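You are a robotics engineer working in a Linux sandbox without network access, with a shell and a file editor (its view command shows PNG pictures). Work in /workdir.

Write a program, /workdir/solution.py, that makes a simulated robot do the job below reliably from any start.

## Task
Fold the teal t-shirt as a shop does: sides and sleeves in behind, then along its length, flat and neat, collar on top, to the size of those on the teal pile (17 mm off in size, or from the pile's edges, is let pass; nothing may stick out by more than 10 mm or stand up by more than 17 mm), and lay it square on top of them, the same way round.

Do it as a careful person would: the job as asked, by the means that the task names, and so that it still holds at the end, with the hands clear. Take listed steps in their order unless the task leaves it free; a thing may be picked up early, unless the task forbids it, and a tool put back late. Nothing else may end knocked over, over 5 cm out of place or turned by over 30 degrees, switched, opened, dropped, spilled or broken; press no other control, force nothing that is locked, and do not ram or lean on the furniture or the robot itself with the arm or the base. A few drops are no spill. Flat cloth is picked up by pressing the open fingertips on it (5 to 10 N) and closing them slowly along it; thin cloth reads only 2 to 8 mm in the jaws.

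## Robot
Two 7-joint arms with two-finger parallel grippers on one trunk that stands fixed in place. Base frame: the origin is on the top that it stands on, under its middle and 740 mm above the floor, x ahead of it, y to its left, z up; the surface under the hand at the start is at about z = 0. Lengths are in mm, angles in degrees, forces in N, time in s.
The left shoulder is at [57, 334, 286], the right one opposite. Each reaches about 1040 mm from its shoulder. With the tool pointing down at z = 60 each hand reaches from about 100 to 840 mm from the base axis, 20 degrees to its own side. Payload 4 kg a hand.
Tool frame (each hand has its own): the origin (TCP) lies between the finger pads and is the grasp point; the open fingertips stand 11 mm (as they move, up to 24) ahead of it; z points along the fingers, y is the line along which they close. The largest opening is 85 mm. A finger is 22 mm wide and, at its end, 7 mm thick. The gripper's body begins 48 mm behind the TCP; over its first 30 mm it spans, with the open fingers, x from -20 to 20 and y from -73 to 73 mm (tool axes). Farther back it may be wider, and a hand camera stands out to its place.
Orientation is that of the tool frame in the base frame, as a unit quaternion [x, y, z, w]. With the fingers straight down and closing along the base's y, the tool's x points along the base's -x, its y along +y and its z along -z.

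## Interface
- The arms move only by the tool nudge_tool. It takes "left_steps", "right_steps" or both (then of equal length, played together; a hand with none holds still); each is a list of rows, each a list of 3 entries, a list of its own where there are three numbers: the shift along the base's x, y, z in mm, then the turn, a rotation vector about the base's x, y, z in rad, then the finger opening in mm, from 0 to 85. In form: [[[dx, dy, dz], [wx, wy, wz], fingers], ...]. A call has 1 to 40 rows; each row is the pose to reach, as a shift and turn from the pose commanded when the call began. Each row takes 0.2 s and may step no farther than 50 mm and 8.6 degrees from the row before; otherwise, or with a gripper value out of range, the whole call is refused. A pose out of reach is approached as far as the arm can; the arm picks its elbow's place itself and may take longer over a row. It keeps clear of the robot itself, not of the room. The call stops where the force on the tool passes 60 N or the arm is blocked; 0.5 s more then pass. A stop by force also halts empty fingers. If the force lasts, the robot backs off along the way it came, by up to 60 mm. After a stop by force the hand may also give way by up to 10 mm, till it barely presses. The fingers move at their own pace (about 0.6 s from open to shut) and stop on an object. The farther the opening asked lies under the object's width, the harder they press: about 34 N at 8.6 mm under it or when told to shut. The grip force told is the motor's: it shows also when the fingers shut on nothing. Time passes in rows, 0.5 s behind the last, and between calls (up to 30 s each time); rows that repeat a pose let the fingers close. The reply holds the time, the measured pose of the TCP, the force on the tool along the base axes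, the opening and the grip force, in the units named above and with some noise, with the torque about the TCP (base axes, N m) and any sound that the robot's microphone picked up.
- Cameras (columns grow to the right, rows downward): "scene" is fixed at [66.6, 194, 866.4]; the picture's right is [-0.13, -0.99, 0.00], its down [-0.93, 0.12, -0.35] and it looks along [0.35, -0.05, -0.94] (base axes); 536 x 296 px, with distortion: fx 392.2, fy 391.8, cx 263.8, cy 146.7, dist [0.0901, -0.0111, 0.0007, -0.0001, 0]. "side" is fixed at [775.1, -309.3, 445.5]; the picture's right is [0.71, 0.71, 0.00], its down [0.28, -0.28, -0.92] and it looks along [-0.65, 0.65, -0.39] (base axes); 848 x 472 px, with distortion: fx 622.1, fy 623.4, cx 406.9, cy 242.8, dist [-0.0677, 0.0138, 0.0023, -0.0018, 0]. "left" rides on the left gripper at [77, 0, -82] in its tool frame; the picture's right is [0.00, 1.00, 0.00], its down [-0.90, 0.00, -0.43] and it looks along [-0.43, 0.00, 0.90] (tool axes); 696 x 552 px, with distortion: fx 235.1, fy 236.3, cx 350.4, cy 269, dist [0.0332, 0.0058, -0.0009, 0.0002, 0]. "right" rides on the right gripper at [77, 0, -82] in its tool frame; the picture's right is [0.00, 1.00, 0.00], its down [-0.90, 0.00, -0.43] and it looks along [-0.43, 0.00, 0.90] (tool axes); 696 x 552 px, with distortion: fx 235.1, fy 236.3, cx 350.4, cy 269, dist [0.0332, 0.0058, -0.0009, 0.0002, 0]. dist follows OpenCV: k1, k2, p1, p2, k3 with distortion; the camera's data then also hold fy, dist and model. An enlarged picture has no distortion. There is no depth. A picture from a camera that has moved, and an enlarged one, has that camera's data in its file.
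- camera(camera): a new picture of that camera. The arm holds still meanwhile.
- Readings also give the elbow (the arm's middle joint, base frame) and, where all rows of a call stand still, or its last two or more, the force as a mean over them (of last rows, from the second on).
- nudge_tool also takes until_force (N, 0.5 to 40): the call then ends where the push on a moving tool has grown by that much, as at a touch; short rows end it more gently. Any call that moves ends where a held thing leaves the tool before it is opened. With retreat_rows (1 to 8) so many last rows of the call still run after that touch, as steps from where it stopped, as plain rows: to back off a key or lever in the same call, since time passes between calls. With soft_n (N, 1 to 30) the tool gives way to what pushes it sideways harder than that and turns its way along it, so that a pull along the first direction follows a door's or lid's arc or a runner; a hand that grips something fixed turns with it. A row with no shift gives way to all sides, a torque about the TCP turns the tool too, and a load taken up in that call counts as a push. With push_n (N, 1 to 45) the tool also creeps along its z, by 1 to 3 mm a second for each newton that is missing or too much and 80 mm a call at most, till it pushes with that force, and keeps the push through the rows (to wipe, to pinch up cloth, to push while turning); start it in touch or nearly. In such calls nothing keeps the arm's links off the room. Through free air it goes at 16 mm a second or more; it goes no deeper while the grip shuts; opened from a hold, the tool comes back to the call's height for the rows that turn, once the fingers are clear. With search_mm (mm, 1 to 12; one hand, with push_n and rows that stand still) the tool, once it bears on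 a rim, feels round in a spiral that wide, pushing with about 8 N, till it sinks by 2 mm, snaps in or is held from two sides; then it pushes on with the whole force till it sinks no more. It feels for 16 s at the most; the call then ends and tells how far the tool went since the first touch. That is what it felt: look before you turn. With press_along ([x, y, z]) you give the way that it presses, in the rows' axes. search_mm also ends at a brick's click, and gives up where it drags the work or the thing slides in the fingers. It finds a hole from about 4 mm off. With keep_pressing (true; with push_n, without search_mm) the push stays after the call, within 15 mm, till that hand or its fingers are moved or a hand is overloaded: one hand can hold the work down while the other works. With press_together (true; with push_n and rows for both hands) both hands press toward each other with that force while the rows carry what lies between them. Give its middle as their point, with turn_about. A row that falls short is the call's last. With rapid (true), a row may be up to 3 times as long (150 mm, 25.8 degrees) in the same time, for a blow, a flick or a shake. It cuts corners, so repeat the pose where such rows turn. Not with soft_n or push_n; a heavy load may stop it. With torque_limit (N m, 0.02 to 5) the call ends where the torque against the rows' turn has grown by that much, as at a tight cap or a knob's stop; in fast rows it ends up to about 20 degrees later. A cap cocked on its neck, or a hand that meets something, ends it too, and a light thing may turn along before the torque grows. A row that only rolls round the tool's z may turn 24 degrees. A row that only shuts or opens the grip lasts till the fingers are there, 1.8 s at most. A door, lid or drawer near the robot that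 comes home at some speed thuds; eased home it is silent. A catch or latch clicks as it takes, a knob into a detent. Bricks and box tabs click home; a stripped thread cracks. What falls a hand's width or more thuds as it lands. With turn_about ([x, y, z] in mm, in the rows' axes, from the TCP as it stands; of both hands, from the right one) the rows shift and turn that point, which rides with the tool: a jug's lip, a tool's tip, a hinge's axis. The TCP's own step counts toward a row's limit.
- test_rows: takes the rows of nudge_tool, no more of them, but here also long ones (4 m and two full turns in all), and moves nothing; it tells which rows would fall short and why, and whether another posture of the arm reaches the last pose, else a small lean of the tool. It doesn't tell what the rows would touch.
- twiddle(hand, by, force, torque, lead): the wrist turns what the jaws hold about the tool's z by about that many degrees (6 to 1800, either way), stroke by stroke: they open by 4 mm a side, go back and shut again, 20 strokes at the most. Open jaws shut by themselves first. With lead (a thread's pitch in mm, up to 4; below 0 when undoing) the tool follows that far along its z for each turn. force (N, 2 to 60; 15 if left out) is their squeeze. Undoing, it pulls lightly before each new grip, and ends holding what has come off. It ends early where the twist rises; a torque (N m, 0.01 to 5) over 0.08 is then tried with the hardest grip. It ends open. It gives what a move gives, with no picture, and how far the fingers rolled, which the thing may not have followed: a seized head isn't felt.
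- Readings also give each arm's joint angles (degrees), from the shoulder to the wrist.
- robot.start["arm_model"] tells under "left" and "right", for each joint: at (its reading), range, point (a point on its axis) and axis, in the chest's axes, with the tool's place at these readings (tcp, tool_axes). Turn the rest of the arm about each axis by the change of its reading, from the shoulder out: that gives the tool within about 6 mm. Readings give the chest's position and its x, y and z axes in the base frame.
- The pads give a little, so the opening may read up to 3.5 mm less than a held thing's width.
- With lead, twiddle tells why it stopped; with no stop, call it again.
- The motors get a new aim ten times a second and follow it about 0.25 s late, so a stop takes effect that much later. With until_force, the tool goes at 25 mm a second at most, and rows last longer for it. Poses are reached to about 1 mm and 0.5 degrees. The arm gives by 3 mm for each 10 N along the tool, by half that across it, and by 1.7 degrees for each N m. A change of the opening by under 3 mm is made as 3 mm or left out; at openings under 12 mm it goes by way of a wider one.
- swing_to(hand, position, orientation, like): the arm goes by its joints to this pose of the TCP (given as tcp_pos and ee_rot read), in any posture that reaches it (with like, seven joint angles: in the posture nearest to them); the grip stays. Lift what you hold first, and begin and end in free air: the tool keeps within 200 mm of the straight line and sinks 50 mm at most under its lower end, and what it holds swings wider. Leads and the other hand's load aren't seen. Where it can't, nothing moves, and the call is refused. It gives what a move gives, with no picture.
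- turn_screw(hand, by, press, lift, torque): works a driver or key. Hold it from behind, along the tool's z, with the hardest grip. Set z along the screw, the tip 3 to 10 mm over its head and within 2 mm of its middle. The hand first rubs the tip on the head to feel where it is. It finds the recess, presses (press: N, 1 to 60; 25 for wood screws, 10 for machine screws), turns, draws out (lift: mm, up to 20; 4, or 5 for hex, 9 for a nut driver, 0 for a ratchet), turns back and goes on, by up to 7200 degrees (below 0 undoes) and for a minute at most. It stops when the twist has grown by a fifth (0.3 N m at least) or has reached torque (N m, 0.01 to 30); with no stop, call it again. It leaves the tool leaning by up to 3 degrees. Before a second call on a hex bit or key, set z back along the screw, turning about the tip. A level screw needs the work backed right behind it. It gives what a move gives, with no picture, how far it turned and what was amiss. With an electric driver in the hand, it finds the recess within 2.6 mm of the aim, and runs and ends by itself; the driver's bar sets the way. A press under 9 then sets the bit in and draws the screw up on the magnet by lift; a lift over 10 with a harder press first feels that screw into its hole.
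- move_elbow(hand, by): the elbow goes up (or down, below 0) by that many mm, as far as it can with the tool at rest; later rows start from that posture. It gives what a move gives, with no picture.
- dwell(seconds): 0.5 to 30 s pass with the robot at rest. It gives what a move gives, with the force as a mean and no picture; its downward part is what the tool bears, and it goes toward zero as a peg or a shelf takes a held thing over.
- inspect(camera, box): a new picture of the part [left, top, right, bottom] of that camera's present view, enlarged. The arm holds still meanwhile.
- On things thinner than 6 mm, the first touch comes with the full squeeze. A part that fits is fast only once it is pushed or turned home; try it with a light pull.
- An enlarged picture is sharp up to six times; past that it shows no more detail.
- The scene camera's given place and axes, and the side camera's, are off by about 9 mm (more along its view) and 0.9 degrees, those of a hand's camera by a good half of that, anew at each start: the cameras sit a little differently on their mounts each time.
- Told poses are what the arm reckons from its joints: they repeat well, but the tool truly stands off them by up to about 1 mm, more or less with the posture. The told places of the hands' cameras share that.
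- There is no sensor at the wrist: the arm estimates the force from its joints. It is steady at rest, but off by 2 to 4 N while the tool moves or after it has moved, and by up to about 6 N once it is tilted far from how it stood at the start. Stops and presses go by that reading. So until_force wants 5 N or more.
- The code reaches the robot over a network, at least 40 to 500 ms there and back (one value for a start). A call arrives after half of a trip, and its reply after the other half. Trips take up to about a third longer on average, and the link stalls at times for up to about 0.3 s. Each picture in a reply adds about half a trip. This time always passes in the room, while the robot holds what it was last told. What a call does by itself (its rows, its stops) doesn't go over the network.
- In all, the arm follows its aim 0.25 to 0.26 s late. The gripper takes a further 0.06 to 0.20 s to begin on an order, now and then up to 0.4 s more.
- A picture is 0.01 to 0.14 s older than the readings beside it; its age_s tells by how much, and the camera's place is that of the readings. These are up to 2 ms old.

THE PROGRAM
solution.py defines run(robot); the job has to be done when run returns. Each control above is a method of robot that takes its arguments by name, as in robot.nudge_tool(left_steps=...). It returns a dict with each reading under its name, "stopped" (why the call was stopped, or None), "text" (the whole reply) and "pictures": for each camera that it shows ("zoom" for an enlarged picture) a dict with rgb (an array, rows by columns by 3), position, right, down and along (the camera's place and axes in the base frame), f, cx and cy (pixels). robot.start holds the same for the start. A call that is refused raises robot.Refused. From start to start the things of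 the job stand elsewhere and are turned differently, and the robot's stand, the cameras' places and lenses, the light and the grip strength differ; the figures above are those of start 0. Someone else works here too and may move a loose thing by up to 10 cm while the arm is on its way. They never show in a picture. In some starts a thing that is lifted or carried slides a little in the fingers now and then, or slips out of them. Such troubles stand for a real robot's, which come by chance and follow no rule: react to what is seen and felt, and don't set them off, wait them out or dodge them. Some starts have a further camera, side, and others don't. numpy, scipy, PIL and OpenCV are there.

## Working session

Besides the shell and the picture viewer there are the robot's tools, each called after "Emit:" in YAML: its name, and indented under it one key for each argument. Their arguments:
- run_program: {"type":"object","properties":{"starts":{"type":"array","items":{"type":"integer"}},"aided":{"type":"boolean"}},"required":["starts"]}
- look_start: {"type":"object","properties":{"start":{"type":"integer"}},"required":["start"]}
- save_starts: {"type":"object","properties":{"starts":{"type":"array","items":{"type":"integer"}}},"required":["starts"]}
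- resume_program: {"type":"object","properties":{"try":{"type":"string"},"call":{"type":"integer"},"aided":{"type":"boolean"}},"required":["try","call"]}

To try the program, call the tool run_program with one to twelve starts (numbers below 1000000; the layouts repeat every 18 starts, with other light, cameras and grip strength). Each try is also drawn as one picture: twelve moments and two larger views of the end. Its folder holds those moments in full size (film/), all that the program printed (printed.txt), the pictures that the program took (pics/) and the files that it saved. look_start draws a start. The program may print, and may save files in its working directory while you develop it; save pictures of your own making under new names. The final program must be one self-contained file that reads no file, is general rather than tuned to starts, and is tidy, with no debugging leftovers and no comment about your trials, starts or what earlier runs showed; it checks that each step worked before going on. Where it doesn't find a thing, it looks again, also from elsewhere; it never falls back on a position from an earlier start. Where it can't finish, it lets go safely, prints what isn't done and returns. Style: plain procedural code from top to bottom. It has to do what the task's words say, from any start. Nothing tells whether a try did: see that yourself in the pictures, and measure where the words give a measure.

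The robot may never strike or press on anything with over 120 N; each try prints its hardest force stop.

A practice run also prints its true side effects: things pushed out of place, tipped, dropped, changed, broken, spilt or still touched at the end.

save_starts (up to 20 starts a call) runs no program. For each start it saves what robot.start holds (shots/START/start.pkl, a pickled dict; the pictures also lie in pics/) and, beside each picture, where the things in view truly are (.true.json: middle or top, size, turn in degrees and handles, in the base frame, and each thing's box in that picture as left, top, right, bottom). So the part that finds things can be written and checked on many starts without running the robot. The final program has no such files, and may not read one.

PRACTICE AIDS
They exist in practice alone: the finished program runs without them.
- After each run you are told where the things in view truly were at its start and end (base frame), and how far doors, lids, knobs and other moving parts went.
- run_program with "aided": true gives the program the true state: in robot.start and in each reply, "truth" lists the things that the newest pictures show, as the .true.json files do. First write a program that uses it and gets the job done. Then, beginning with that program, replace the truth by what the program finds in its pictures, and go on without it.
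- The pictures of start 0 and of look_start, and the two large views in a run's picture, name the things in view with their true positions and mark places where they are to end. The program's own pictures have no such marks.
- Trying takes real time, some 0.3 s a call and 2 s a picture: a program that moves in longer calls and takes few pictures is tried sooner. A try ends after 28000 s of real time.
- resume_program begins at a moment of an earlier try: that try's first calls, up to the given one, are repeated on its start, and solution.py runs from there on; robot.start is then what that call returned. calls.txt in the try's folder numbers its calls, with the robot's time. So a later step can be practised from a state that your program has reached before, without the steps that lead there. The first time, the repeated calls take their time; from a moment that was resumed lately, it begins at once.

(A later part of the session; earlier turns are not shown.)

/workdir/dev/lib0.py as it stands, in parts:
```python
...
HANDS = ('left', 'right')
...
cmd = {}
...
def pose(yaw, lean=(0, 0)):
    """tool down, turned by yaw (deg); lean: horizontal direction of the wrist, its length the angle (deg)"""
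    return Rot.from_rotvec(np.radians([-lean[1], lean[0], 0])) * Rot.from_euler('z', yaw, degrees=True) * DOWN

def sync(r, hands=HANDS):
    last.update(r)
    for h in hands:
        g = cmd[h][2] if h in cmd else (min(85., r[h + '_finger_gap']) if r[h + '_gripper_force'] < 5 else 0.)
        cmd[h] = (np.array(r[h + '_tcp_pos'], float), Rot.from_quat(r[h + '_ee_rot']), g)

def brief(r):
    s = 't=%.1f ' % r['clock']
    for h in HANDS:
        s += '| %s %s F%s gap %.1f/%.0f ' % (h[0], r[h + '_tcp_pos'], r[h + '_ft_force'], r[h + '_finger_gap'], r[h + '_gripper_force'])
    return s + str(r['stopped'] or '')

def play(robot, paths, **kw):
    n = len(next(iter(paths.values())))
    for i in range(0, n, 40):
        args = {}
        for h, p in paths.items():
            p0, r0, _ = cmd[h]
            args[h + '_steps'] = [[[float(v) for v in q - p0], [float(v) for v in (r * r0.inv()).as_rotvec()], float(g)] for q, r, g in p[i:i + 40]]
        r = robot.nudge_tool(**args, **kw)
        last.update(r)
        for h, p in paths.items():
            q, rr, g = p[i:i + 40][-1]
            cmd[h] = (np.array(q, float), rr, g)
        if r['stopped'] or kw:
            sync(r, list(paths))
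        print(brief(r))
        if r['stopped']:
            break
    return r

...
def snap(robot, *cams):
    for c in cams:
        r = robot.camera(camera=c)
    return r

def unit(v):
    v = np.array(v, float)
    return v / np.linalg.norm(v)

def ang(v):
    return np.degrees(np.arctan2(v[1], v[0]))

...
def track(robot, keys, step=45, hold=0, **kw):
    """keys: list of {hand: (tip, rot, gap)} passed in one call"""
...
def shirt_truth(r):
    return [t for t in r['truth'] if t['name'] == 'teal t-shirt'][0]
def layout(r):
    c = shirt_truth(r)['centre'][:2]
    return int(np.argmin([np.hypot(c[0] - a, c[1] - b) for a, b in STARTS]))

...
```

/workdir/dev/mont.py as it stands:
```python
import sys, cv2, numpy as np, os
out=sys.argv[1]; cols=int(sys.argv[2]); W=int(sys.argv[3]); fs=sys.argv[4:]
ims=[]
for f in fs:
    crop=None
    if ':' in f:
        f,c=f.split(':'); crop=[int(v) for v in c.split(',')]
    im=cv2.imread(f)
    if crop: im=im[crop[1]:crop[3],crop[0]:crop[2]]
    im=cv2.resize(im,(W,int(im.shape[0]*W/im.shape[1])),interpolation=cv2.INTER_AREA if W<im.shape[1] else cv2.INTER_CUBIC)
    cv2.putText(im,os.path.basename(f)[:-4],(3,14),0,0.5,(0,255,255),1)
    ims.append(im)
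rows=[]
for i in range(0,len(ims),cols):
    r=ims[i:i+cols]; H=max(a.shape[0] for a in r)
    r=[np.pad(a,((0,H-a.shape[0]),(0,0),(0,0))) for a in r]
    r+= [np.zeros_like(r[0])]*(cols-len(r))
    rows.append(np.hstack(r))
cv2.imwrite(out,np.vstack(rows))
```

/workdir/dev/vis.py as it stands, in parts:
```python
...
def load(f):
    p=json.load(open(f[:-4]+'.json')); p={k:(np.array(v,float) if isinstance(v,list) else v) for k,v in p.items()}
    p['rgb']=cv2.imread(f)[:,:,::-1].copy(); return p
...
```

View /workdir/dev/m.png

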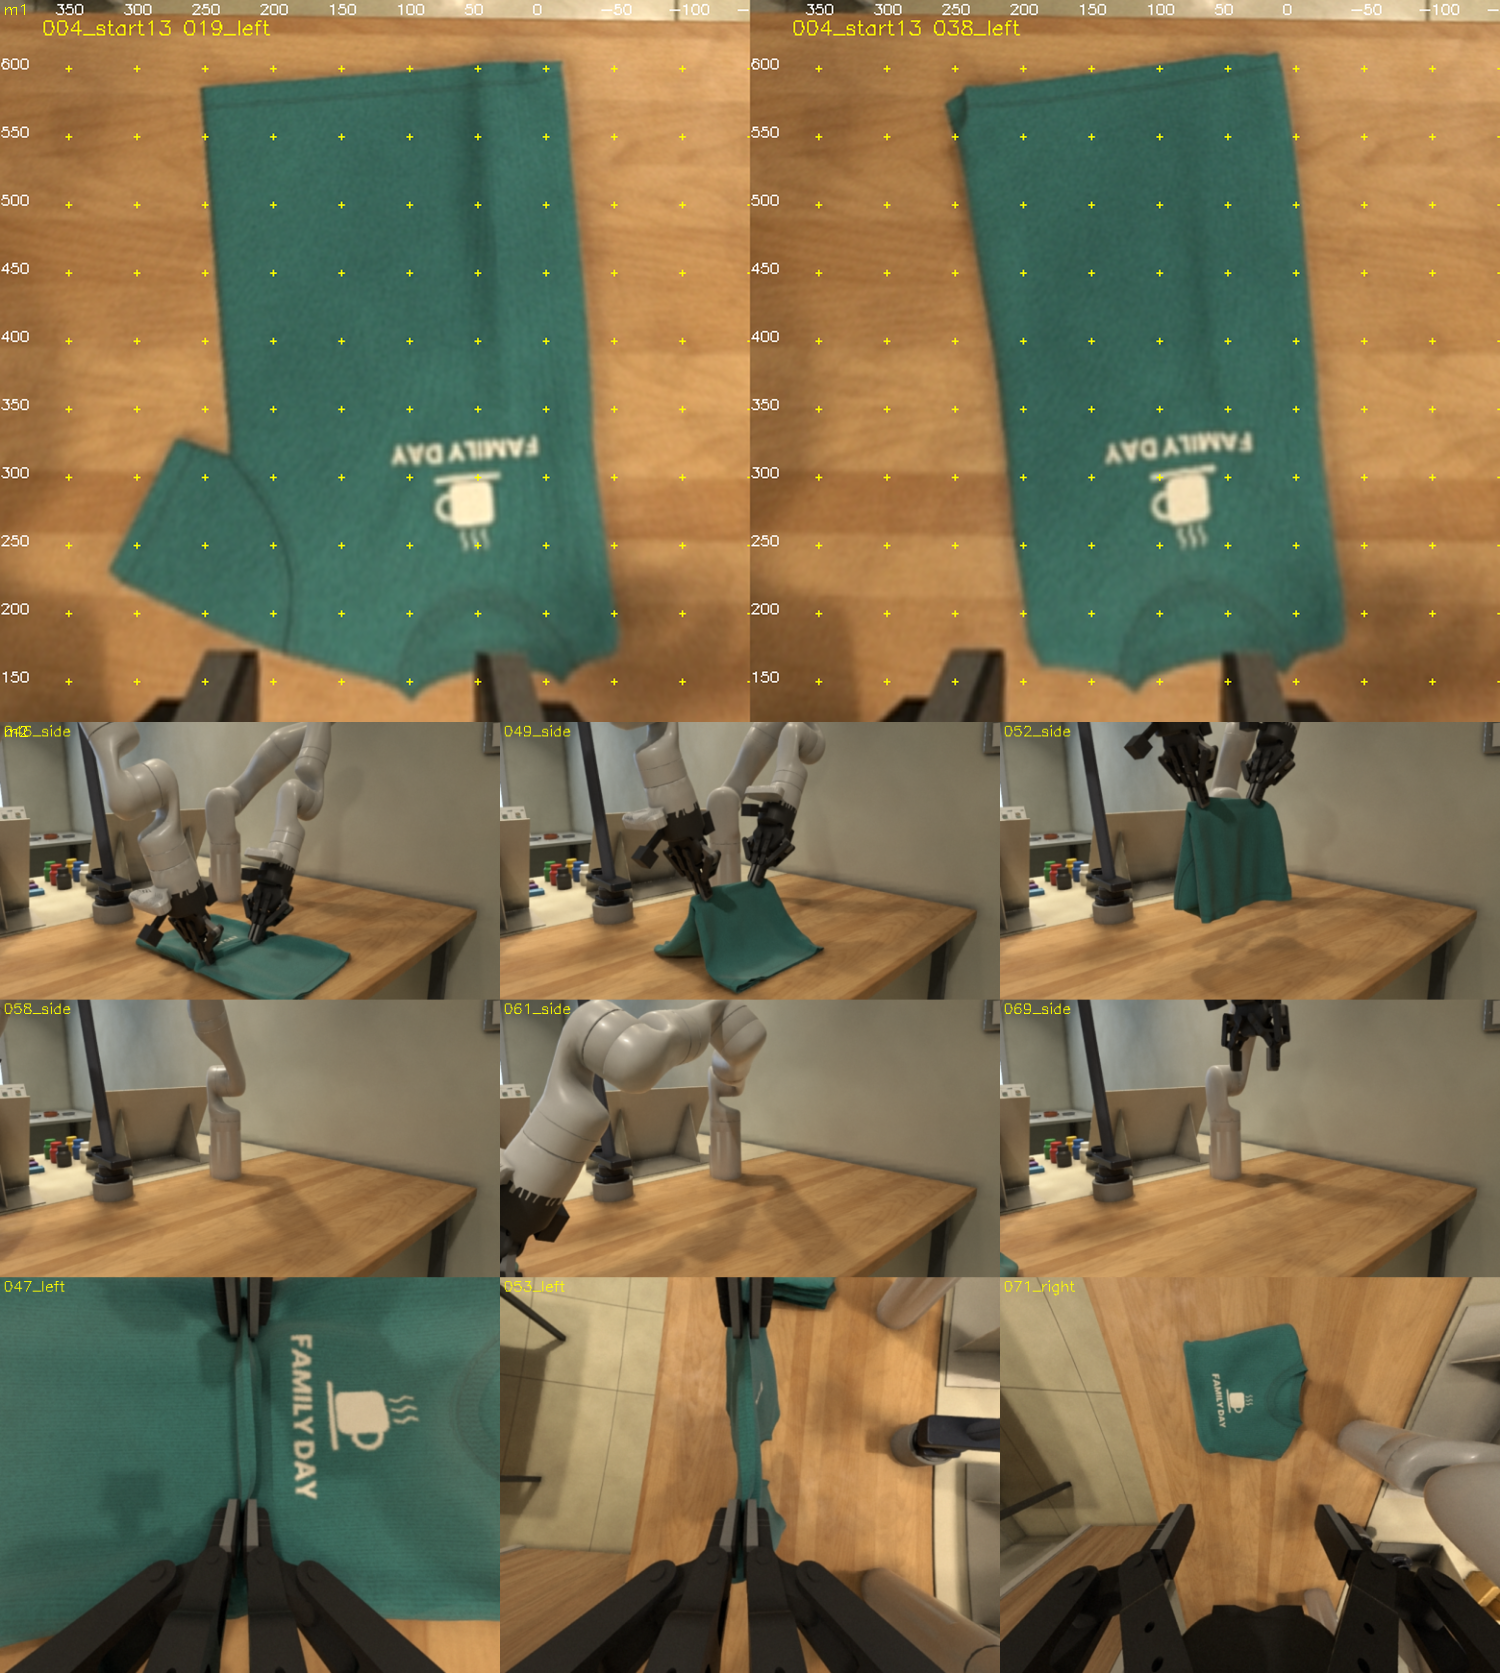

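```bash
cd /workdir; for s in 0 7 9 11 13 16; do echo $s; grep "^t=" runs/004_start$s/printed.txt | sed 's/ F\[[^]]*, \([^,]*\)\]/ Fz \1/g' | cut -c1-120 | sed -n '2,4p'; done
```

```text
0
t=6.7 | l [579.2, 13.0, 25.8] Fz 1.9 gap 30.0/0 | r [197.4, 26.4, 25.7] Fz 5.9 gap 30.0/0 
t=8.5 | l [580.3, 12.6, 26.2] Fz 7.5 gap 3.6/34 | r [198.1, 26.8, 26.4] Fz 6.1 gap 3.6/34 
t=10.9 | l [584.9, 179.0, 199.8] Fz -1.2 gap 3.2/34 | r [200.6, 189.9, 201.3] Fz 1.4 gap 3.6/34 
7
t=6.8 | l [563.8, 4.1, 25.8] Fz 2.9 gap 29.9/1 | r [182.3, 4.0, 25.7] Fz 3.0 gap 29.9/0 
t=13.6 | l [564.7, 3.9, 26.5] Fz 6.4 gap 5.2/7 | r [182.8, 4.7, 26.1] Fz 6.7 gap 5.5/4 
t=16.8 | l [567.6, 169.9, 199.0] Fz -1.1 gap 4.9/6 | r [175.4, 166.9, 200.5] Fz -1.9 gap 3.5/28 
9
t=6.6 | l [514.8, 4.7, 26.1] Fz 4.1 gap 40.5/0 | r [132.8, -13.2, 24.8] Fz 4.3 gap 40.5/0 
t=13.4 | l [516.3, 3.5, 27.4] Fz 7.1 gap 3.9/10 | r [133.8, -12.5, 26.3] Fz 7.3 gap 4.5/13 
t=15.7 | l [508.4, 171.1, 200.4] Fz 0.7 gap 3.6/10 | r [120.8, 150.0, 202.7] Fz 0.4 gap 4.5/13 
11
t=6.7 | l [586.7, 9.3, 26.0] Fz 5.6 gap 29.9/0 | r [205.6, -11.5, 26.0] Fz 4.3 gap 29.9/0 
t=8.6 | l [588.5, 9.6, 26.5] Fz 7.0 gap 3.6/33 | r [206.1, -11.4, 26.4] Fz 7.8 gap 3.6/32 
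t=10.9 | l [579.5, 174.8, 215.5] Fz -0.2 gap 3.6/33 | r [193.2, 151.4, 216.3] Fz -0.9 gap 3.6/33 
13
t=7.2 | l [581.0, 17.6, 26.3] Fz 2.8 gap 29.9/0 | r [200.9, -17.3, 25.8] Fz 2.4 gap 29.9/0 
t=18.3 | l [582.0, 17.6, 26.9] Fz 7.1 gap 5.7/4 | r [201.3, -16.0, 26.4] Fz 7.1 gap 5.7/4 
t=21.1 | l [563.9, 183.7, 199.9] Fz -0.6 gap 3.1/33 | r [184.2, 145.0, 202.0] Fz 0.2 gap 3.6/33 
16
t=6.8 | l [596.9, -26.3, 26.7] Fz 2.2 gap 22.4/0 | r [214.9, -40.8, 26.3] Fz 5.8 gap 22.0/0 
t=13.1 | l [598.0, -27.5, 26.7] Fz 7.0 gap 5.5/4 | r [215.3, -40.7, 26.4] Fz 7.3 gap 4.8/4 
t=14.6 | l [594.9, 29.3, 114.3] Fz -1.2 gap 0.0/18 | r [209.4, 11.8, 116.5] Fz 0.3 gap 4.4/4 stopped in row 4 (left hand
```

```bash
cd /workdir; python3 - <<'E'
s=open('dev/lib0.py').read()
s=s.replace("""        if r['stopped'] or kw:
            sync(r, list(paths))
        print(brief(r))
""","""        o = {h[0]: np.round(np.array(r[h + '_tcp_pos']) - cmd[h][0]).tolist() for h in paths}
        bad = max(np.abs(v).max() for v in o.values()) > 4
        sync(r, list(paths))
        log(brief(r), o if bad else '')
        extra = [l for l in r['text'].split('\\n') if not l.startswith(('left_', 'right_', 'chest', 'clock', 'left joints', 'right joints'))]
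        if extra: log('   TEXT', extra)
""")
s=s.replace("def sync(","def log(*a):\n    with open('log.txt', 'a') as f:\n        print(*a, file=f)\n\ndef sync(")
s=s.replace("""s += '| %s %s F%s gap %.1f/%.0f ' % (h[0], r[h + '_tcp_pos'], r[h + '_ft_force'], r[h + '_finger_gap'], r[h + '_gripper_force'])""",
"""s += '| %s %.0f,%.0f,%.1f Fz%.1f gap %.1f/%.0f ' % (h[0], *r[h + '_tcp_pos'], r[h + '_ft_force'][2], r[h + '_finger_gap'], r[h + '_gripper_force'])""")
open('dev/lib0.py','w').write(s)
E
cat > dev/e4.py <<'E'
def run(robot):
    sync(robot.start)
    t0=time.time(); log('wall',t0)
    k=layout(robot.start)
    T=shirt_truth(robot.start); c=np.array(T['own_corners']); c[:,2]=0
    hem=(c[0]+c[1])/2; v=unit(c[1]-c[0]); u=np.cross(v,Z); a=ang(u)
    i=[0,2,3,4,6,7,8,11,12,13,14,16].index(k)
    g=[30,40,52][i%3]; F=[7,10][(i//3)%2]
    modes=[['A','B','D'],['C','E','A']][i//6]
    track(robot,[dict(left=([450,250,200],pose(90),g),right=([330,-150,150],pose(-90),g))])
    for m,(lat,far) in zip(modes,((-99,402),(85,402),(-10,360))):
        def key(z,gap,taut=0,**kw):
            base=hem+v*lat+z*Z
            return dict(left=(base-u*(20-taut/2),pose(180+a),gap),right=(base-u*(far+taut/2),pose(180+a),gap),**kw)
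        log('PINCH',m,g,F)
        zc=2.3-0.3*F-(g/52)**2*4
        track(robot,[key(50,g),key(8,g),key(zc,g,n=2)])
        still=lambda gs:{h:[(cmd[h][0],cmd[h][1],gg) for gg in gs] for h in HANDS}
        if m=='A': track(robot,[key(2.3-.3*F,0),key(2.4-.3*F,0),key(2.3-.3*F,0)])
        if m=='B': play(robot,still([g,0]),push_n=F)
        if m=='C': play(robot,still([g,g*.5,0]),push_n=F)
        if m=='E': play(robot,still([0]),push_n=F)
        if m=='D':
            gs=list(np.arange(g-6,13,-6))+[0,0]
            track(robot,[key(2.3-0.3*F-(gg/52)**2*4,gg) for gg in gs])
        track(robot,[key(12,0),key(60,0,4)],step=30)
        snap(robot,'left')
        track(robot,[key(12,0,4),key(12,g,4,n=2),key(50,g)])
        log('real',round(time.time()-t0))
E
cat dev/lib0.py dev/e4.py > solution.py
```

```text
(no output)
```

Emit:
run_program:
  starts: [0,2,3,4,6,7,8,11,12,13,14,16]
  aided: true

```text
start 0: the program ran to its end; ended at 34 s after 16 calls; force stops 0; side effects: none; picture: runs/005_start0/film.png
truly, at the start (base frame, mm): teal t-shirt middle [371.0, 119.0, 2.0], its own corners (two of the hem, then the upper outer ends) [[597.0, -55.0, 2.0], [608.0, 278.0, 2.0], [264.0, 375.0, 3.0], [248.0, -129.0, 3.0]], the middle of its top edge [168.0, 126.0, 2.0], 100% lying open; folded teal t-shirt middle [419.0, -300.0, 31.0], turned 110.0 degrees; folded teal t-shirt middle [406.0, -299.0, 10.0], turned 107.0 degrees
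truly, at the end (base frame, mm): teal t-shirt middle [368.0, 112.0, 6.0], its own corners (two of the hem, then the upper outer ends) [[595.0, 20.0, 2.0], [580.0, 208.0, 2.0], [259.0, 307.0, 1.0], [258.0, -92.0, 2.0]], the middle of its top edge [179.0, 138.0, 9.0], 75% lying open; folded teal t-shirt middle [419.0, -300.0, 31.0], turned 110.0 degrees; folded teal t-shirt middle [406.0, -299.0, 10.0], turned 107.0 degrees

start 2: the program ran to its end; ended at 16 s after 16 calls; force stops 0; side effects: none; picture: runs/005_start2/film.png
truly, at the start (base frame, mm): teal t-shirt middle [339.0, 79.0, 2.0], its own corners (two of the hem, then the upper outer ends) [[542.0, -121.0, 2.0], [593.0, 208.0, 2.0], [265.0, 346.0, 3.0], [187.0, -153.0, 3.0]], the middle of its top edge [139.0, 110.0, 2.0], 100% lying open; folded teal t-shirt middle [335.0, -401.0, 31.0], turned 86.0 degrees; folded teal t-shirt middle [326.0, -388.0, 10.0], turned 83.0 degrees
truly, at the end (base frame, mm): teal t-shirt middle [339.0, 79.0, 2.0], its own corners (two of the hem, then the upper outer ends) [[542.0, -121.0, 2.0], [593.0, 208.0, 2.0], [265.0, 346.0, 3.0], [187.0, -153.0, 3.0]], the middle of its top edge [139.0, 110.0, 2.0], 100% lying open; folded teal t-shirt middle [326.0, -388.0, 10.0], turned 83.0 degrees; folded teal t-shirt middle [335.0, -401.0, 31.0], turned 86.0 degrees

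start 3: the program ran to its end; ended at 40 s after 16 calls; force stops 0; side effects: none; picture: runs/005_start3/film.png
truly, at the start (base frame, mm): teal t-shirt middle [387.0, 34.0, 2.0], its own corners (two of the hem, then the upper outer ends) [[614.0, -139.0, 2.0], [623.0, 194.0, 2.0], [279.0, 289.0, 3.0], [266.0, -215.0, 3.0]], the middle of its top edge [184.0, 39.0, 2.0], 100% lying open; folded teal t-shirt middle [342.0, -345.0, 31.0], turned 117.0 degrees; folded teal t-shirt middle [330.0, -340.0, 10.0], turned 115.0 degrees
truly, at the end (base frame, mm): teal t-shirt middle [384.0, 33.0, 6.0], its own corners (two of the hem, then the upper outer ends) [[617.0, -76.0, 4.0], [607.0, 118.0, 2.0], [267.0, 210.0, 1.0], [275.0, -169.0, 3.0]], the middle of its top edge [189.0, 62.0, 23.0], 72% lying open; folded teal t-shirt middle [330.0, -340.0, 10.0], turned 115.0 degrees; folded teal t-shirt middle [342.0, -345.0, 31.0], turned 117.0 degrees

start 4: the program ran to its end; ended at 37 s after 16 calls; force stops 0; side effects: none; picture: runs/005_start4/film.png
truly, at the start (base frame, mm): teal t-shirt middle [322.0, 59.0, 2.0], its own corners (two of the hem, then the upper outer ends) [[537.0, -128.0, 2.0], [568.0, 203.0, 2.0], [232.0, 321.0, 3.0], [184.0, -181.0, 3.0]], the middle of its top edge [120.0, 79.0, 2.0], 100% lying open; folded teal t-shirt middle [312.0, -357.0, 31.0], turned 65.0 degrees; folded teal t-shirt middle [308.0, -351.0, 10.0], turned 62.0 degrees
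truly, at the end (base frame, mm): teal t-shirt middle [322.0, 55.0, 6.0], its own corners (two of the hem, then the upper outer ends) [[540.0, -76.0, 6.0], [551.0, 150.0, 2.0], [224.0, 254.0, 2.0], [197.0, -147.0, 3.0]], the middle of its top edge [134.0, 72.0, 5.0], 78% lying open; folded teal t-shirt middle [308.0, -351.0, 10.0], turned 62.0 degrees; folded teal t-shirt middle [312.0, -357.0, 31.0], turned 65.0 degrees

start 6: the program ran to its end; ended at 33 s after 16 calls; force stops 0; side effects: none; picture: runs/005_start6/film.png
truly, at the start (base frame, mm): teal t-shirt middle [320.0, 54.0, 2.0], its own corners (two of the hem, then the upper outer ends) [[568.0, -87.0, 2.0], [533.0, 244.0, 2.0], [179.0, 293.0, 3.0], [235.0, -208.0, 2.0]], the middle of its top edge [118.0, 33.0, 2.0], 100% lying open; folded teal t-shirt middle [312.0, -365.0, 31.0], turned 117.0 degrees; folded teal t-shirt middle [300.0, -360.0, 10.0], turned 114.0 degrees
truly, at the end (base frame, mm): teal t-shirt middle [316.0, 42.0, 6.0], its own corners (two of the hem, then the upper outer ends) [[559.0, -29.0, 2.0], [519.0, 179.0, 2.0], [175.0, 216.0, 1.0], [239.0, -168.0, 2.0]], the middle of its top edge [127.0, 5.0, 35.0], 72% lying open; folded teal t-shirt middle [300.0, -360.0, 10.0], turned 114.0 degrees; folded teal t-shirt middle [312.0, -365.0, 31.0], turned 117.0 degrees

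start 7: the program ran to its end; ended at 41 s after 16 calls; force stops 0; side effects: none; picture: runs/005_start7/film.png
truly, at the start (base frame, mm): teal t-shirt middle [352.0, 103.0, 2.0], its own corners (two of the hem, then the upper outer ends) [[584.0, -63.0, 2.0], [583.0, 270.0, 2.0], [236.0, 354.0, 3.0], [238.0, -150.0, 3.0]], the middle of its top edge [149.0, 102.0, 2.0], 100% lying open; folded teal t-shirt middle [321.0, -362.0, 31.0], turned 61.0 degrees; folded teal t-shirt middle [318.0, -355.0, 10.0], turned 58.0 degrees
truly, at the end (base frame, mm): teal t-shirt middle [349.0, 89.0, 6.0], its own corners (two of the hem, then the upper outer ends) [[579.0, 8.0, 2.0], [567.0, 214.0, 8.0], [229.0, 274.0, 1.0], [245.0, -102.0, 2.0]], the middle of its top edge [162.0, 43.0, 14.0], 70% lying open

start 8: the program ran to its end; ended at 40 s after 16 calls; force stops 0; side effects: none; picture: runs/005_start8/film.png
truly, at the start (base frame, mm): teal t-shirt middle [342.0, 27.0, 2.0], its own corners (two of the hem, then the upper outer ends) [[579.0, -131.0, 2.0], [567.0, 201.0, 2.0], [218.0, 275.0, 3.0], [234.0, -226.0, 4.0]], the middle of its top edge [139.0, 19.0, 2.0], 100% lying open; folded teal t-shirt middle [312.0, -354.0, 31.0], turned 76.0 degrees; folded teal t-shirt middle [304.0, -342.0, 10.0], turned 74.0 degrees
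truly, at the end (base frame, mm): teal t-shirt middle [340.0, 24.0, 6.0], its own corners (two of the hem, then the upper outer ends) [[577.0, -76.0, 2.0], [555.0, 150.0, 2.0], [220.0, 206.0, 1.0], [240.0, -190.0, 4.0]], the middle of its top edge [147.0, 36.0, 6.0], 76% lying open; folded teal t-shirt middle [304.0, -342.0, 10.0], turned 74.0 degrees; folded teal t-shirt middle [312.0, -354.0, 31.0], turned 76.0 degrees

start 11: the program ran to its end; ended at 31 s after 16 calls; force stops 0; side effects: none; picture: runs/005_start11/film.png
truly, at the start (base frame, mm): teal t-shirt middle [370.0, 96.0, 2.0], its own corners (two of the hem, then the upper outer ends) [[611.0, -57.0, 2.0], [592.0, 276.0, 2.0], [241.0, 342.0, 3.0], [270.0, -162.0, 3.0]], the middle of its top edge [167.0, 85.0, 2.0], 100% lying open; folded teal t-shirt middle [342.0, -350.0, 31.0], turned 94.0 degrees; folded teal t-shirt middle [328.0, -345.0, 10.0], turned 91.0 degrees
truly, at the end (base frame, mm): teal t-shirt middle [366.0, 92.0, 6.0], its own corners (two of the hem, then the upper outer ends) [[600.0, 10.0, 2.0], [583.0, 199.0, 2.0], [232.0, 261.0, 2.0], [272.0, -112.0, 2.0]], the middle of its top edge [170.0, 64.0, 30.0], 72% lying open; folded teal t-shirt middle [328.0, -345.0, 10.0], turned 91.0 degrees; folded teal t-shirt middle [342.0, -350.0, 31.0], turned 94.0 degrees

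start 12: the program ran to its end; ended at 36 s after 16 calls; force stops 0; side effects: none; picture: runs/005_start12/film.png
truly, at the start (base frame, mm): teal t-shirt middle [355.0, 99.0, 2.0], its own corners (two of the hem, then the upper outer ends) [[605.0, -38.0, 2.0], [565.0, 292.0, 2.0], [212.0, 336.0, 2.0], [272.0, -165.0, 3.0]], the middle of its top edge [154.0, 75.0, 2.0], 100% lying open; folded teal t-shirt middle [339.0, -390.0, 31.0], turned 92.0 degrees; folded teal t-shirt middle [328.0, -383.0, 10.0], turned 89.0 degrees
truly, at the end (base frame, mm): teal t-shirt middle [350.0, 94.0, 7.0], its own corners (two of the hem, then the upper outer ends) [[592.0, 20.0, 2.0], [558.0, 214.0, 2.0], [215.0, 256.0, 1.0], [257.0, -108.0, 2.0]], the middle of its top edge [162.0, 47.0, 35.0], 70% lying open

start 13: the program ran to its end; ended at 45 s after 16 calls; force stops 0; side effects: none; picture: runs/005_start13/film.png
truly, at the start (base frame, mm): teal t-shirt middle [361.0, 96.0, 2.0], its own corners (two of the hem, then the upper outer ends) [[607.0, -47.0, 2.0], [576.0, 284.0, 2.0], [223.0, 336.0, 3.0], [271.0, -166.0, 3.0]], the middle of its top edge [159.0, 77.0, 2.0], 100% lying open; folded teal t-shirt middle [328.0, -420.0, 31.0], turned 91.0 degrees; folded teal t-shirt middle [317.0, -412.0, 10.0], turned 89.0 degrees
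truly, at the end (base frame, mm): teal t-shirt middle [360.0, 92.0, 6.0], its own corners (two of the hem, then the upper outer ends) [[604.0, 3.0, 8.0], [570.0, 223.0, 2.0], [222.0, 265.0, 2.0], [277.0, -134.0, 3.0]], the middle of its top edge [166.0, 73.0, 5.0], 78% lying open

start 14: the program ran to its end; ended at 34 s after 16 calls; force stops 0; side effects: none; picture: runs/005_start14/film.png
truly, at the start (base frame, mm): teal t-shirt middle [344.0, 73.0, 2.0], its own corners (two of the hem, then the upper outer ends) [[584.0, -81.0, 2.0], [566.0, 251.0, 2.0], [216.0, 318.0, 3.0], [243.0, -186.0, 3.0]], the middle of its top edge [141.0, 62.0, 2.0], 100% lying open; folded teal t-shirt middle [378.0, -401.0, 31.0], turned 122.0 degrees; folded teal t-shirt middle [366.0, -397.0, 10.0], turned 119.0 degrees
truly, at the end (base frame, mm): teal t-shirt middle [338.0, 69.0, 6.0], its own corners (two of the hem, then the upper outer ends) [[578.0, -26.0, 9.0], [550.0, 177.0, 2.0], [206.0, 238.0, 1.0], [246.0, -141.0, 2.0]], the middle of its top edge [140.0, 75.0, 28.0], 73% lying open

start 16: the program ran to its end; ended at 29 s after 16 calls; force stops 0; side effects: none; picture: runs/005_start16/film.png
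truly, at the start (base frame, mm): teal t-shirt middle [381.0, 65.0, 2.0], its own corners (two of the hem, then the upper outer ends) [[619.0, -93.0, 2.0], [606.0, 240.0, 2.0], [256.0, 312.0, 3.0], [276.0, -192.0, 3.0]], the middle of its top edge [178.0, 57.0, 2.0], 100% lying open; folded teal t-shirt middle [337.0, -411.0, 31.0], turned 95.0 degrees; folded teal t-shirt middle [323.0, -407.0, 10.0], turned 92.0 degrees
truly, at the end (base frame, mm): teal t-shirt middle [378.0, 60.0, 7.0], its own corners (two of the hem, then the upper outer ends) [[614.0, -19.0, 4.0], [594.0, 163.0, 2.0], [252.0, 235.0, 1.0], [282.0, -142.0, 3.0]], the middle of its top edge [188.0, 22.0, 30.0], 70% lying open
```

```bash
cd /workdir; ls runs/005_start0; for s in 0 2 3 4 6 7 8 11 12 13 14 16; do echo "== $s $(head -1 runs/005_start$s/log.txt) $(tail -1 runs/005_start$s/log.txt)"; python3 - runs/005_start$s/log.txt <<'E'
import sys,re
L=open(sys.argv[1]).read().split('PINCH')[1:]
for b in L:
    ls=b.split('\n'); ts=[l for l in ls if l.startswith('t=')]
    f=lambda l:(float(re.findall(r't=([\d.]+)',l)[0]),re.findall(r'Fz(\S+) gap (\S+)',l))
    a,c,d=f(ts[0]),f(ts[1]),f(ts[2])
    print(ls[0],'F0',[x[0] for x in a[1]],'dt %.1f'%(c[0]-a[0]),'F1',[x[0] for x in c[1]],[x[1] for x in c[1]],'up',[x[1] for x in d[1]], [l[:150] for l in ls if 'TEXT' in l or 'stopped' in l])
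E
done
```

```text
calls.txt
film
film.png
log.txt
pics
printed.txt
solution.py
== 0 wall 1798170413.7603018 real 723
 A 30 7 F0 ['3.6', '8.1'] dt 1.7 F1 ['7.6', '13.3'] ['3.6/14', '4.4/9'] up ['3.2/14', '4.0/8'] []
 B 30 7 F0 ['3.2', '7.7'] dt 5.8 F1 ['6.0', '7.9'] ['2.0/34', '4.4/9'] up ['2.0/34', '4.0/8'] []
 D 30 7 F0 ['5.4', '4.5'] dt 6.6 F1 ['6.3', '9.0'] ['2.4/18', '4.0/23'] up ['2.0/17', '4.0/22'] []
== 2 wall 1798170336.5550716 real 66
 A 40 7 F0 ['0.5', '0.6'] dt 1.3 F1 ['0.7', '1.7'] ['0.0/27', '0.0/28'] up ['0.0/27', '0.0/28'] ["   TEXT ['left hand out of reach, approached as far as the arm can: row 1 (row 1: joint 6, 7 at its end (1 is at the shoulder); short by 25.0 mm and 8", "   TEXT ['left hand out of reach, approached as far as the arm can: row 1 (row 1: joint 6, 7 at its end (1 is at the shoulder); short by 28.0 mm and 8", "   TEXT ['left hand out of reach, approached as far as the arm can: row 1 (row 1: joint 6, 7 at its end (1 is at the shoulder); short by 27.0 mm and 8", "   TEXT ['left hand out of reach, approached as far as the arm can: row 1 (row 1: joint 6, 7 at its end (1 is at the shoulder); short by 27.0 mm and 8"]
 B 40 7 F0 ['0.5', '2.1'] dt 1.4 F1 ['1.2', '3.0'] ['0.0/30', '0.0/31'] up ['0.0/31', '0.0/31'] ["   TEXT ['left hand out of reach, approached as far as the arm can: row 1 (row 1: joint 6, 7 at its end (1 is at the shoulder); short by 17.0 mm and 8", "   TEXT ['left hand out of reach, approached as far as the arm can: row 1 (row 1: joint 6, 7 at its end (1 is at the shoulder); short by 18.0 mm and 8", "   TEXT ['left hand out of reach, approached as far as the arm can: row 1 (row 1: joint 6, 7 at its end (1 is at the shoulder); short by 18.0 mm and 8"]
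 D 40 7 F0 ['0.8', '1.4'] dt 1.3 F1 ['0.8', '1.3'] ['34.0/0', '34.0/0'] up ['0.0/30', '0.0/30'] ["   TEXT ['left hand out of reach, approached as far as the arm can: row 1 (row 1: joint 6, 7 at its end (1 is at the shoulder); short by 21.0 mm and 8", "   TEXT ['left hand out of reach, approached as far as the arm can: row 1 (row 1: joint 6, 7 at its end (1 is at the shoulder); short by 23.0 mm and 8", "   TEXT ['left hand out of reach, approached as far as the arm can: row 1 (row 1: joint 6, 7 at its end (1 is at the shoulder); short by 23.0 mm and 8", "   TEXT ['left hand out of reach, approached as far as the arm can: row 1 (row 1: joint 6, 7 at its end (1 is at the shoulder); short by 23.0 mm and 8"]
== 3 wall 1798170406.077665 real 767
 A 52 7 F0 ['5.7', '7.6'] dt 1.6 F1 ['6.0', '11.5'] ['4.3/9', '4.7/9'] up ['3.7/23', '3.7/23'] []
 B 52 7 F0 ['2.9', '5.7'] dt 6.0 F1 ['7.6', '6.4'] ['5.9/4', '3.7/22'] up ['5.6/4', '3.7/23'] []
 D 52 7 F0 ['4.5', '8.4'] dt 8.0 F1 ['8.7', '8.9'] ['6.5/5', '6.5/4'] up ['5.9/3', '5.9/4'] []
== 4 wall 1798170409.031693 real 777
 A 30 10 F0 ['5.4', '10.4'] dt 1.8 F1 ['9.0', '15.7'] ['5.2/6', '3.6/25'] up ['4.4/6', '3.6/25'] []
 B 30 10 F0 ['7.9', '6.7'] dt 5.9 F1 ['10.1', '9.8'] ['4.0/8', '3.6/25'] up ['3.1/6', '3.6/25'] []
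 D 30 10 F0 ['4.8', '10.1'] dt 6.6 F1 ['10.8', '12.3'] ['4.4/15', '2.7/7'] up ['4.4/15', '2.1/6'] []
== 6 wall 1798170336.81166 real 614
 A 40 10 F0 ['6.1', '11.2'] dt 1.9 F1 ['8.6', '17.1'] ['5.3/5', '5.9/6'] up ['4.5/3', '4.8/3'] []
 B 40 10 F0 ['7.0', '7.8'] dt 1.5 F1 ['9.4', '10.5'] ['3.6/25', '3.1/25'] up ['3.6/25', '3.1/25'] []
 D 40 10 F0 ['6.1', '11.4'] dt 6.8 F1 ['11.3', '14.9'] ['8.1/4', '3.6/25'] up ['3.6/24', '3.6/24'] []
== 7 wall 1798170334.1634786 real 770
 A 52 10 F0 ['5.0', '6.9'] dt 1.9 F1 ['8.0', '12.8'] ['4.3/8', '5.2/7'] up ['4.3/6', '4.3/5'] []
 B 52 10 F0 ['4.7', '6.7'] dt 6.0 F1 ['10.8', '8.7'] ['6.7/4', '3.5/29'] up ['3.5/29', '3.5/29'] []
 D 52 10 F0 ['4.8', '6.8'] dt 7.6 F1 ['10.5', '12.4'] ['6.7/4', '6.4/6'] up ['3.5/28', '5.2/3'] []
== 8 wall 1798170340.4800587 real 838
 C 30 7 F0 ['6.8', '6.2'] dt 6.7 F1 ['7.0', '6.4'] ['5.5/4', '5.2/5'] up ['5.2/4', '4.8/4'] []
 E 30 7 F0 ['6.9', '5.9'] dt 5.9 F1 ['6.8', '7.2'] ['4.0/7', '3.6/24'] up ['3.6/6', '3.6/24'] []
 A 30 7 F0 ['6.7', '7.1'] dt 1.5 F1 ['8.7', '10.6'] ['4.0/5', '4.3/6'] up ['3.6/3', '4.3/5'] []
== 11 wall 1798170337.065807 real 644
 C 40 7 F0 ['5.9', '5.8'] dt 3.3 F1 ['7.0', '7.4'] ['3.2/33', '3.6/33'] up ['3.2/33', '3.6/33'] []
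 E 40 7 F0 ['7.2', '6.2'] dt 5.6 F1 ['5.8', '7.0'] ['4.0/9', '3.2/33'] up ['4.0/8', '3.2/33'] []
 A 40 7 F0 ['6.3', '6.9'] dt 1.7 F1 ['8.4', '10.8'] ['4.3/11', '4.3/6'] up ['4.3/10', '4.0/6'] []
== 12 wall 1798170412.6145136 real 714
 C 52 7 F0 ['3.7', '5.6'] dt 7.1 F1 ['7.2', '7.0'] ['4.3/20', '5.5/4'] up ['4.3/20', '4.9/2'] []
 E 52 7 F0 ['5.9', '7.1'] dt 5.6 F1 ['6.9', '7.0'] ['3.5/26', '6.4/3'] up ['3.5/26', '3.5/26'] []
 A 52 7 F0 ['5.2', '9.3'] dt 2.0 F1 ['9.4', '8.2'] ['3.5/24', '7.5/5'] up ['3.5/26', '4.1/25'] []
== 13 wall 1798170333.7742264 real 897
 C 30 10 F0 ['5.4', '10.6'] dt 11.1 F1 ['10.3', '10.7'] ['4.7/6', '3.1/33'] up ['3.9/4', '3.1/33'] []
 E 30 10 F0 ['7.2', '9.4'] dt 6.0 F1 ['9.9', '9.6'] ['3.6/33', '3.9/11'] up ['3.6/33', '3.9/11'] []
 A 30 10 F0 ['8.2', '10.0'] dt 1.6 F1 ['12.0', '16.4'] ['2.9/33', '1.6/33'] up ['2.3/32', '1.6/34'] []
== 14 wall 1798170416.8605967 real 665
 C 40 10 F0 ['5.1', '10.9'] dt 3.0 F1 ['10.0', '8.6'] ['3.7/22', '3.9/23'] up ['3.7/22', '3.9/23'] []
 E 40 10 F0 ['6.6', '8.2'] dt 5.9 F1 ['11.1', '10.1'] ['5.5/4', '6.0/4'] up ['5.3/2', '4.8/2'] []
 A 40 10 F0 ['6.8', '9.9'] dt 1.5 F1 ['10.5', '13.9'] ['5.5/11', '5.5/7'] up ['3.9/23', '4.4/23'] []
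== 16 wall 1798170398.6027555 real 464
 C 52 10 F0 ['5.6', '7.7'] dt 3.0 F1 ['8.8', '10.4'] ['4.0/22', '4.0/18'] up ['4.0/21', '4.0/19'] []
 E 52 10 F0 ['4.6', '7.5'] dt 2.8 F1 ['9.7', '9.5'] ['4.4/22', '3.5/21'] up ['4.4/22', '3.5/22'] []
 A 52 10 F0 ['5.6', '7.2'] dt 1.3 F1 ['9.1', '13.1'] ['7.3/4', '6.4/12'] up ['5.5/3', '5.9/12'] []
```

```bash
cd /workdir; L=""; for s in 0 3 4 6 7 8 11 12 13 14 16; do for f in $(ls runs/005_start$s/pics/*_left.png | tail -3); do cp $f dev/s${s}_$(basename $f); L="$L dev/s${s}_$(basename $f):260,220,440,400"; done; done; python3 dev/mont.py dev/m.png 9 200 $L; rm dev/s*_left.png; grep -m2 TEXT runs/005_start2/log.txt | cut -c1-700; head -3 runs/005_start2/log.txt | cut -c1-200
```

```text
   TEXT ['left hand out of reach, approached as far as the arm can: row 8 (row 8: joint 6, 7 at its end (1 is at the shoulder); short by 8.0 mm and 8.0 degrees)']
   TEXT ['left hand out of reach, approached as far as the arm can: row 1 (row 1: joint 6, 7 at its end (1 is at the shoulder); short by 25.0 mm and 8.0 degrees)']
wall 1798170336.5550716
t=2.6 | l 468,280,230.1 Fz0.4 gap 40.5/0 | r 361,-143,196.3 Fz0.2 gap 40.5/0  {'l': [18.0, 30.0, 6.0], 'r': [31.0, 7.0, 22.0]}
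   TEXT ['left hand out of reach, approached as far as the arm can: row 8 (row 8: joint 6, 7 at its end (1 is at the shoulder); short by 8.0 mm and 8.0 degrees)']
```

View /workdir/dev/m.png

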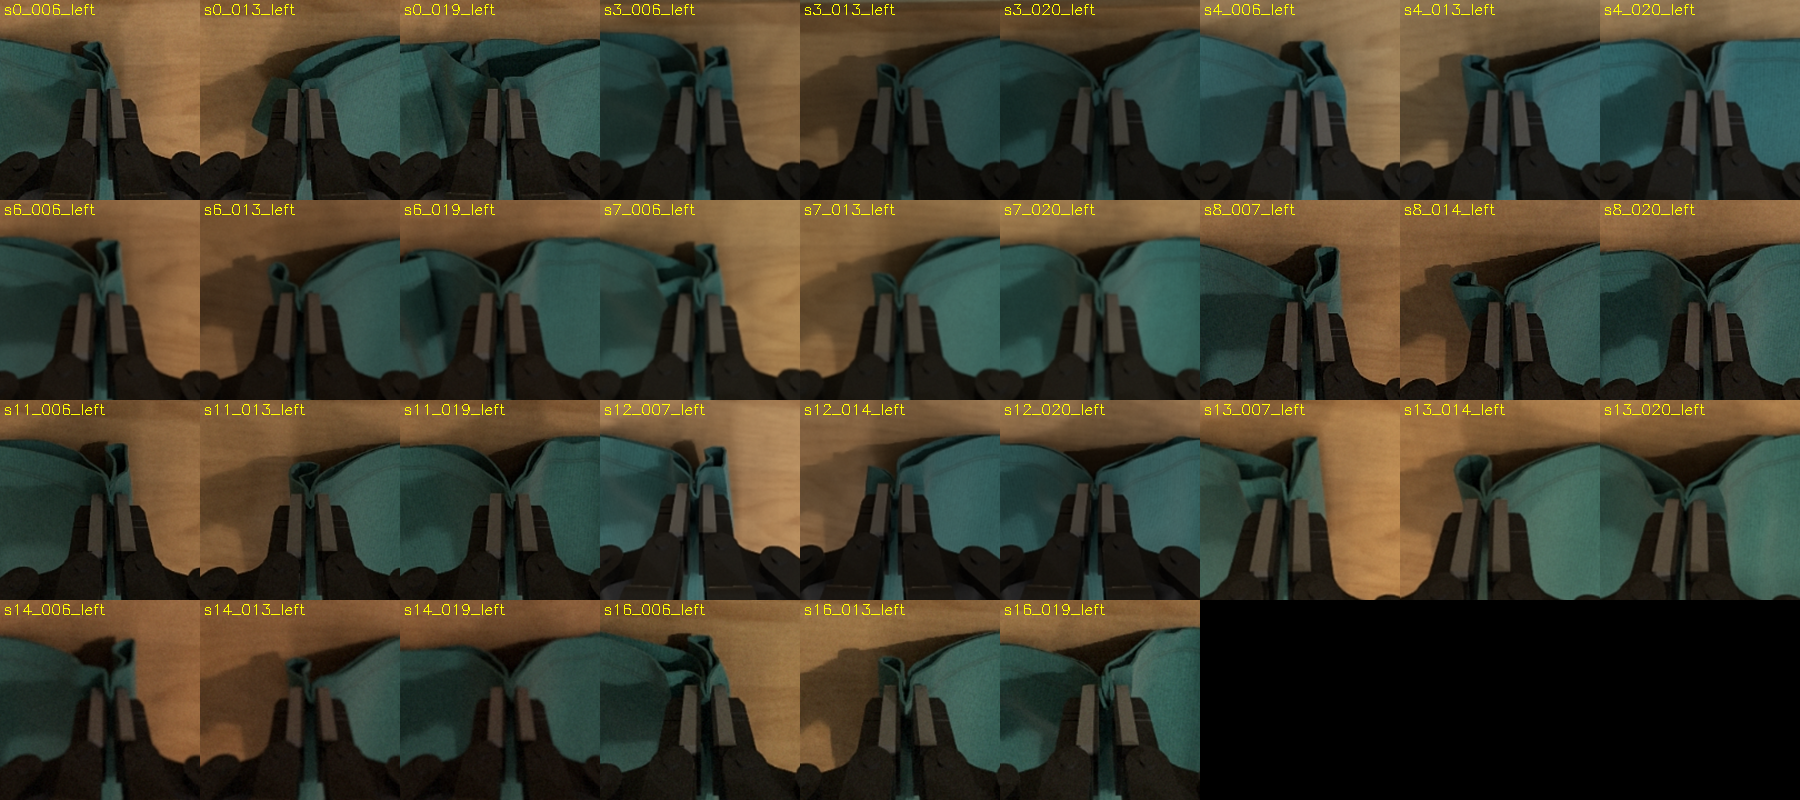

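```bash
cd /workdir; python3 - <<'E'
import pickle, numpy as np
for i in range(18):
    s=pickle.load(open(f'shots/{i}/start.pkl','rb'))
    print(i,np.round(s['left_joint angles']).astype(int).tolist(),np.round(s['left_elbow']).astype(int).tolist(),np.round(s['right_joint angles']).astype(int).tolist(),np.round(s['right_elbow']).astype(int).tolist(), s['left_ee_rot'][:2], s['pictures']['left']['rgb'].shape[:2], round(s['pictures']['left']['f']), np.round(s['pictures']['left']['position']-s['left_tcp_pos']), np.round(s['arm_model']['left']['point'][1]), np.round(s['pictures']['side']['position']))
E
```

```text
0 [-37, 16, -51, 88, 12, 82, 165] [141, 402, 693] [42, 19, -3, 86, 1, 75, 135] [165, -244, 684] [0.001, 1.0] (552, 696) 235 [-77.   0.  81.] [ 57. 334.   0.] [ 775. -309.  446.]
1 [2, 33, 42, 78, -22, 77, -140] [294, 331, 636] [33, 30, -7, 80, 4, 70, 140] [237, -222, 652] [0.0, 1.0] (552, 696) 235 [-76.  -1.  81.] [ 60. 335.   0.] [1077.  244.  426.]
2 [41, 32, 65, 94, -30, 74, -151] [235, 188, 642] [5, 24, -34, 91, 14, 70, 139] [224, -323, 673] [0.0, 1.0] (552, 696) 235 [-78.   0.  81.] [ 64. 334.   0.] [ 305. -630.  289.]
3 [-37, 28, -81, 99, 28, 78, 131] [207, 456, 660] [7, 22, -33, 81, 12, 80, 140] [213, -318, 678] [0.001, 1.0] (552, 696) 235 [-77.  -1.  81.] [ 57. 334.   0.] [925. -62. 452.]
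4 [-38, 29, -69, 91, 27, 79, 147] [208, 458, 658] [17, 25, -23, 85, 10, 72, 139] [231, -285, 668] [0.0, 1.0] (552, 696) 235 [-77.  -0.  81.] [ 57. 334.   0.] [ 949. -155.  282.]
5 [30, 26, 61, 98, -24, 70, -142] [230, 244, 661] [46, 21, 0, 81, 0, 78, 134] [167, -227, 679] [0.001, 1.0] (552, 696) 235 [-77.  -0.  81.] [ 63. 335.   0.] [907. 488. 424.]
6 [-11, 14, -40, 90, 9, 80, 150] [152, 355, 696] [8, 20, -31, 80, 10, 83, 142] [204, -317, 681] [0.0, 1.0] (552, 696) 235 [-77.   1.  81.] [ 59. 335.   0.] [ 934. -203.  322.]
7 [-43, 36, -79, 96, 36, 78, 138] [229, 503, 630] [-3, 19, -40, 82, 12, 83, 143] [191, -343, 686] [0.0, 1.0] (552, 696) 235 [-78.  -0.  81.] [ 56. 334.   0.] [ 907. -330.  296.]
8 [-51, 36, -87, 96, 36, 84, 140] [202, 524, 631] [-10, 33, -46, 84, 24, 73, 141] [283, -375, 640] [0.0, 1.0] (552, 696) 235 [-77.  -1.  81.] [ 56. 333.   0.] [927. 504. 308.]
9 [-28, 28, -59, 87, 24, 79, 147] [226, 426, 661] [-2, 20, -38, 90, 13, 74, 142] [198, -343, 683] [0.0, 1.0] (552, 696) 235 [-78.  -0.  81.] [ 58. 335.   0.] [958. 343. 308.]
10 [-43, 28, -72, 94, 28, 78, 148] [195, 471, 658] [-5, 19, -41, 91, 13, 74, 143] [195, -349, 684] [-0.001, 1.0] (552, 696) 235 [-76.   1.  81.] [ 56. 334.   0.] [ 909. -308.  308.]
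11 [-12, 14, -41, 93, 9, 77, 150] [155, 357, 695] [11, 24, -30, 84, 12, 76, 138] [226, -305, 672] [0.001, 1.0] (552, 696) 235 [-78.   0.  81.] [ 59. 335.   0.] [ 198. -603.  367.]
12 [-21, 30, -51, 92, 25, 70, 145] [249, 412, 653] [10, 23, -31, 81, 12, 80, 139] [220, -309, 674] [0.0, 1.0] (552, 696) 235 [-77.   0.  81.] [ 58. 335.   0.] [ 864. -293.  375.]
13 [-34, 37, -67, 89, 34, 77, 143] [261, 474, 626] [2, 21, -38, 84, 13, 80, 140] [206, -333, 680] [0.001, 1.0] (552, 696) 235 [-78.   0.  81.] [ 57. 334.   0.] [ 893. -342.  311.]
14 [-25, 30, -57, 90, 26, 74, 144] [246, 426, 651] [6, 23, -34, 84, 13, 78, 139] [218, -319, 676] [0.0, 1.0] (552, 696) 235 [-78.   0.  81.] [ 58. 335.   0.] [1265.  224.  577.]
15 [55, 24, 77, 105, -25, 71, -151] [171, 189, 667] [37, 19, -8, 90, 3, 71, 134] [172, -251, 684] [0.001, 1.0] (552, 696) 235 [-78.  -1.  81.] [ 64. 333.   0.] [950. 157. 319.]
16 [-46, 26, -75, 87, 25, 86, 152] [175, 464, 668] [7, 23, -32, 87, 13, 74, 139] [221, -316, 674] [0.002, 1.0] (552, 696) 235 [-78.   0.  81.] [ 56. 334.   0.] [838. 560. 381.]
17 [-13, 25, -35, 94, 15, 66, 154] [228, 376, 669] [7, 23, -34, 87, 13, 74, 138] [224, -318, 673] [0.0, 1.0] (552, 696) 235 [-77.   0.  81.] [ 59. 335.   0.] [890. 362. 415.]
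```

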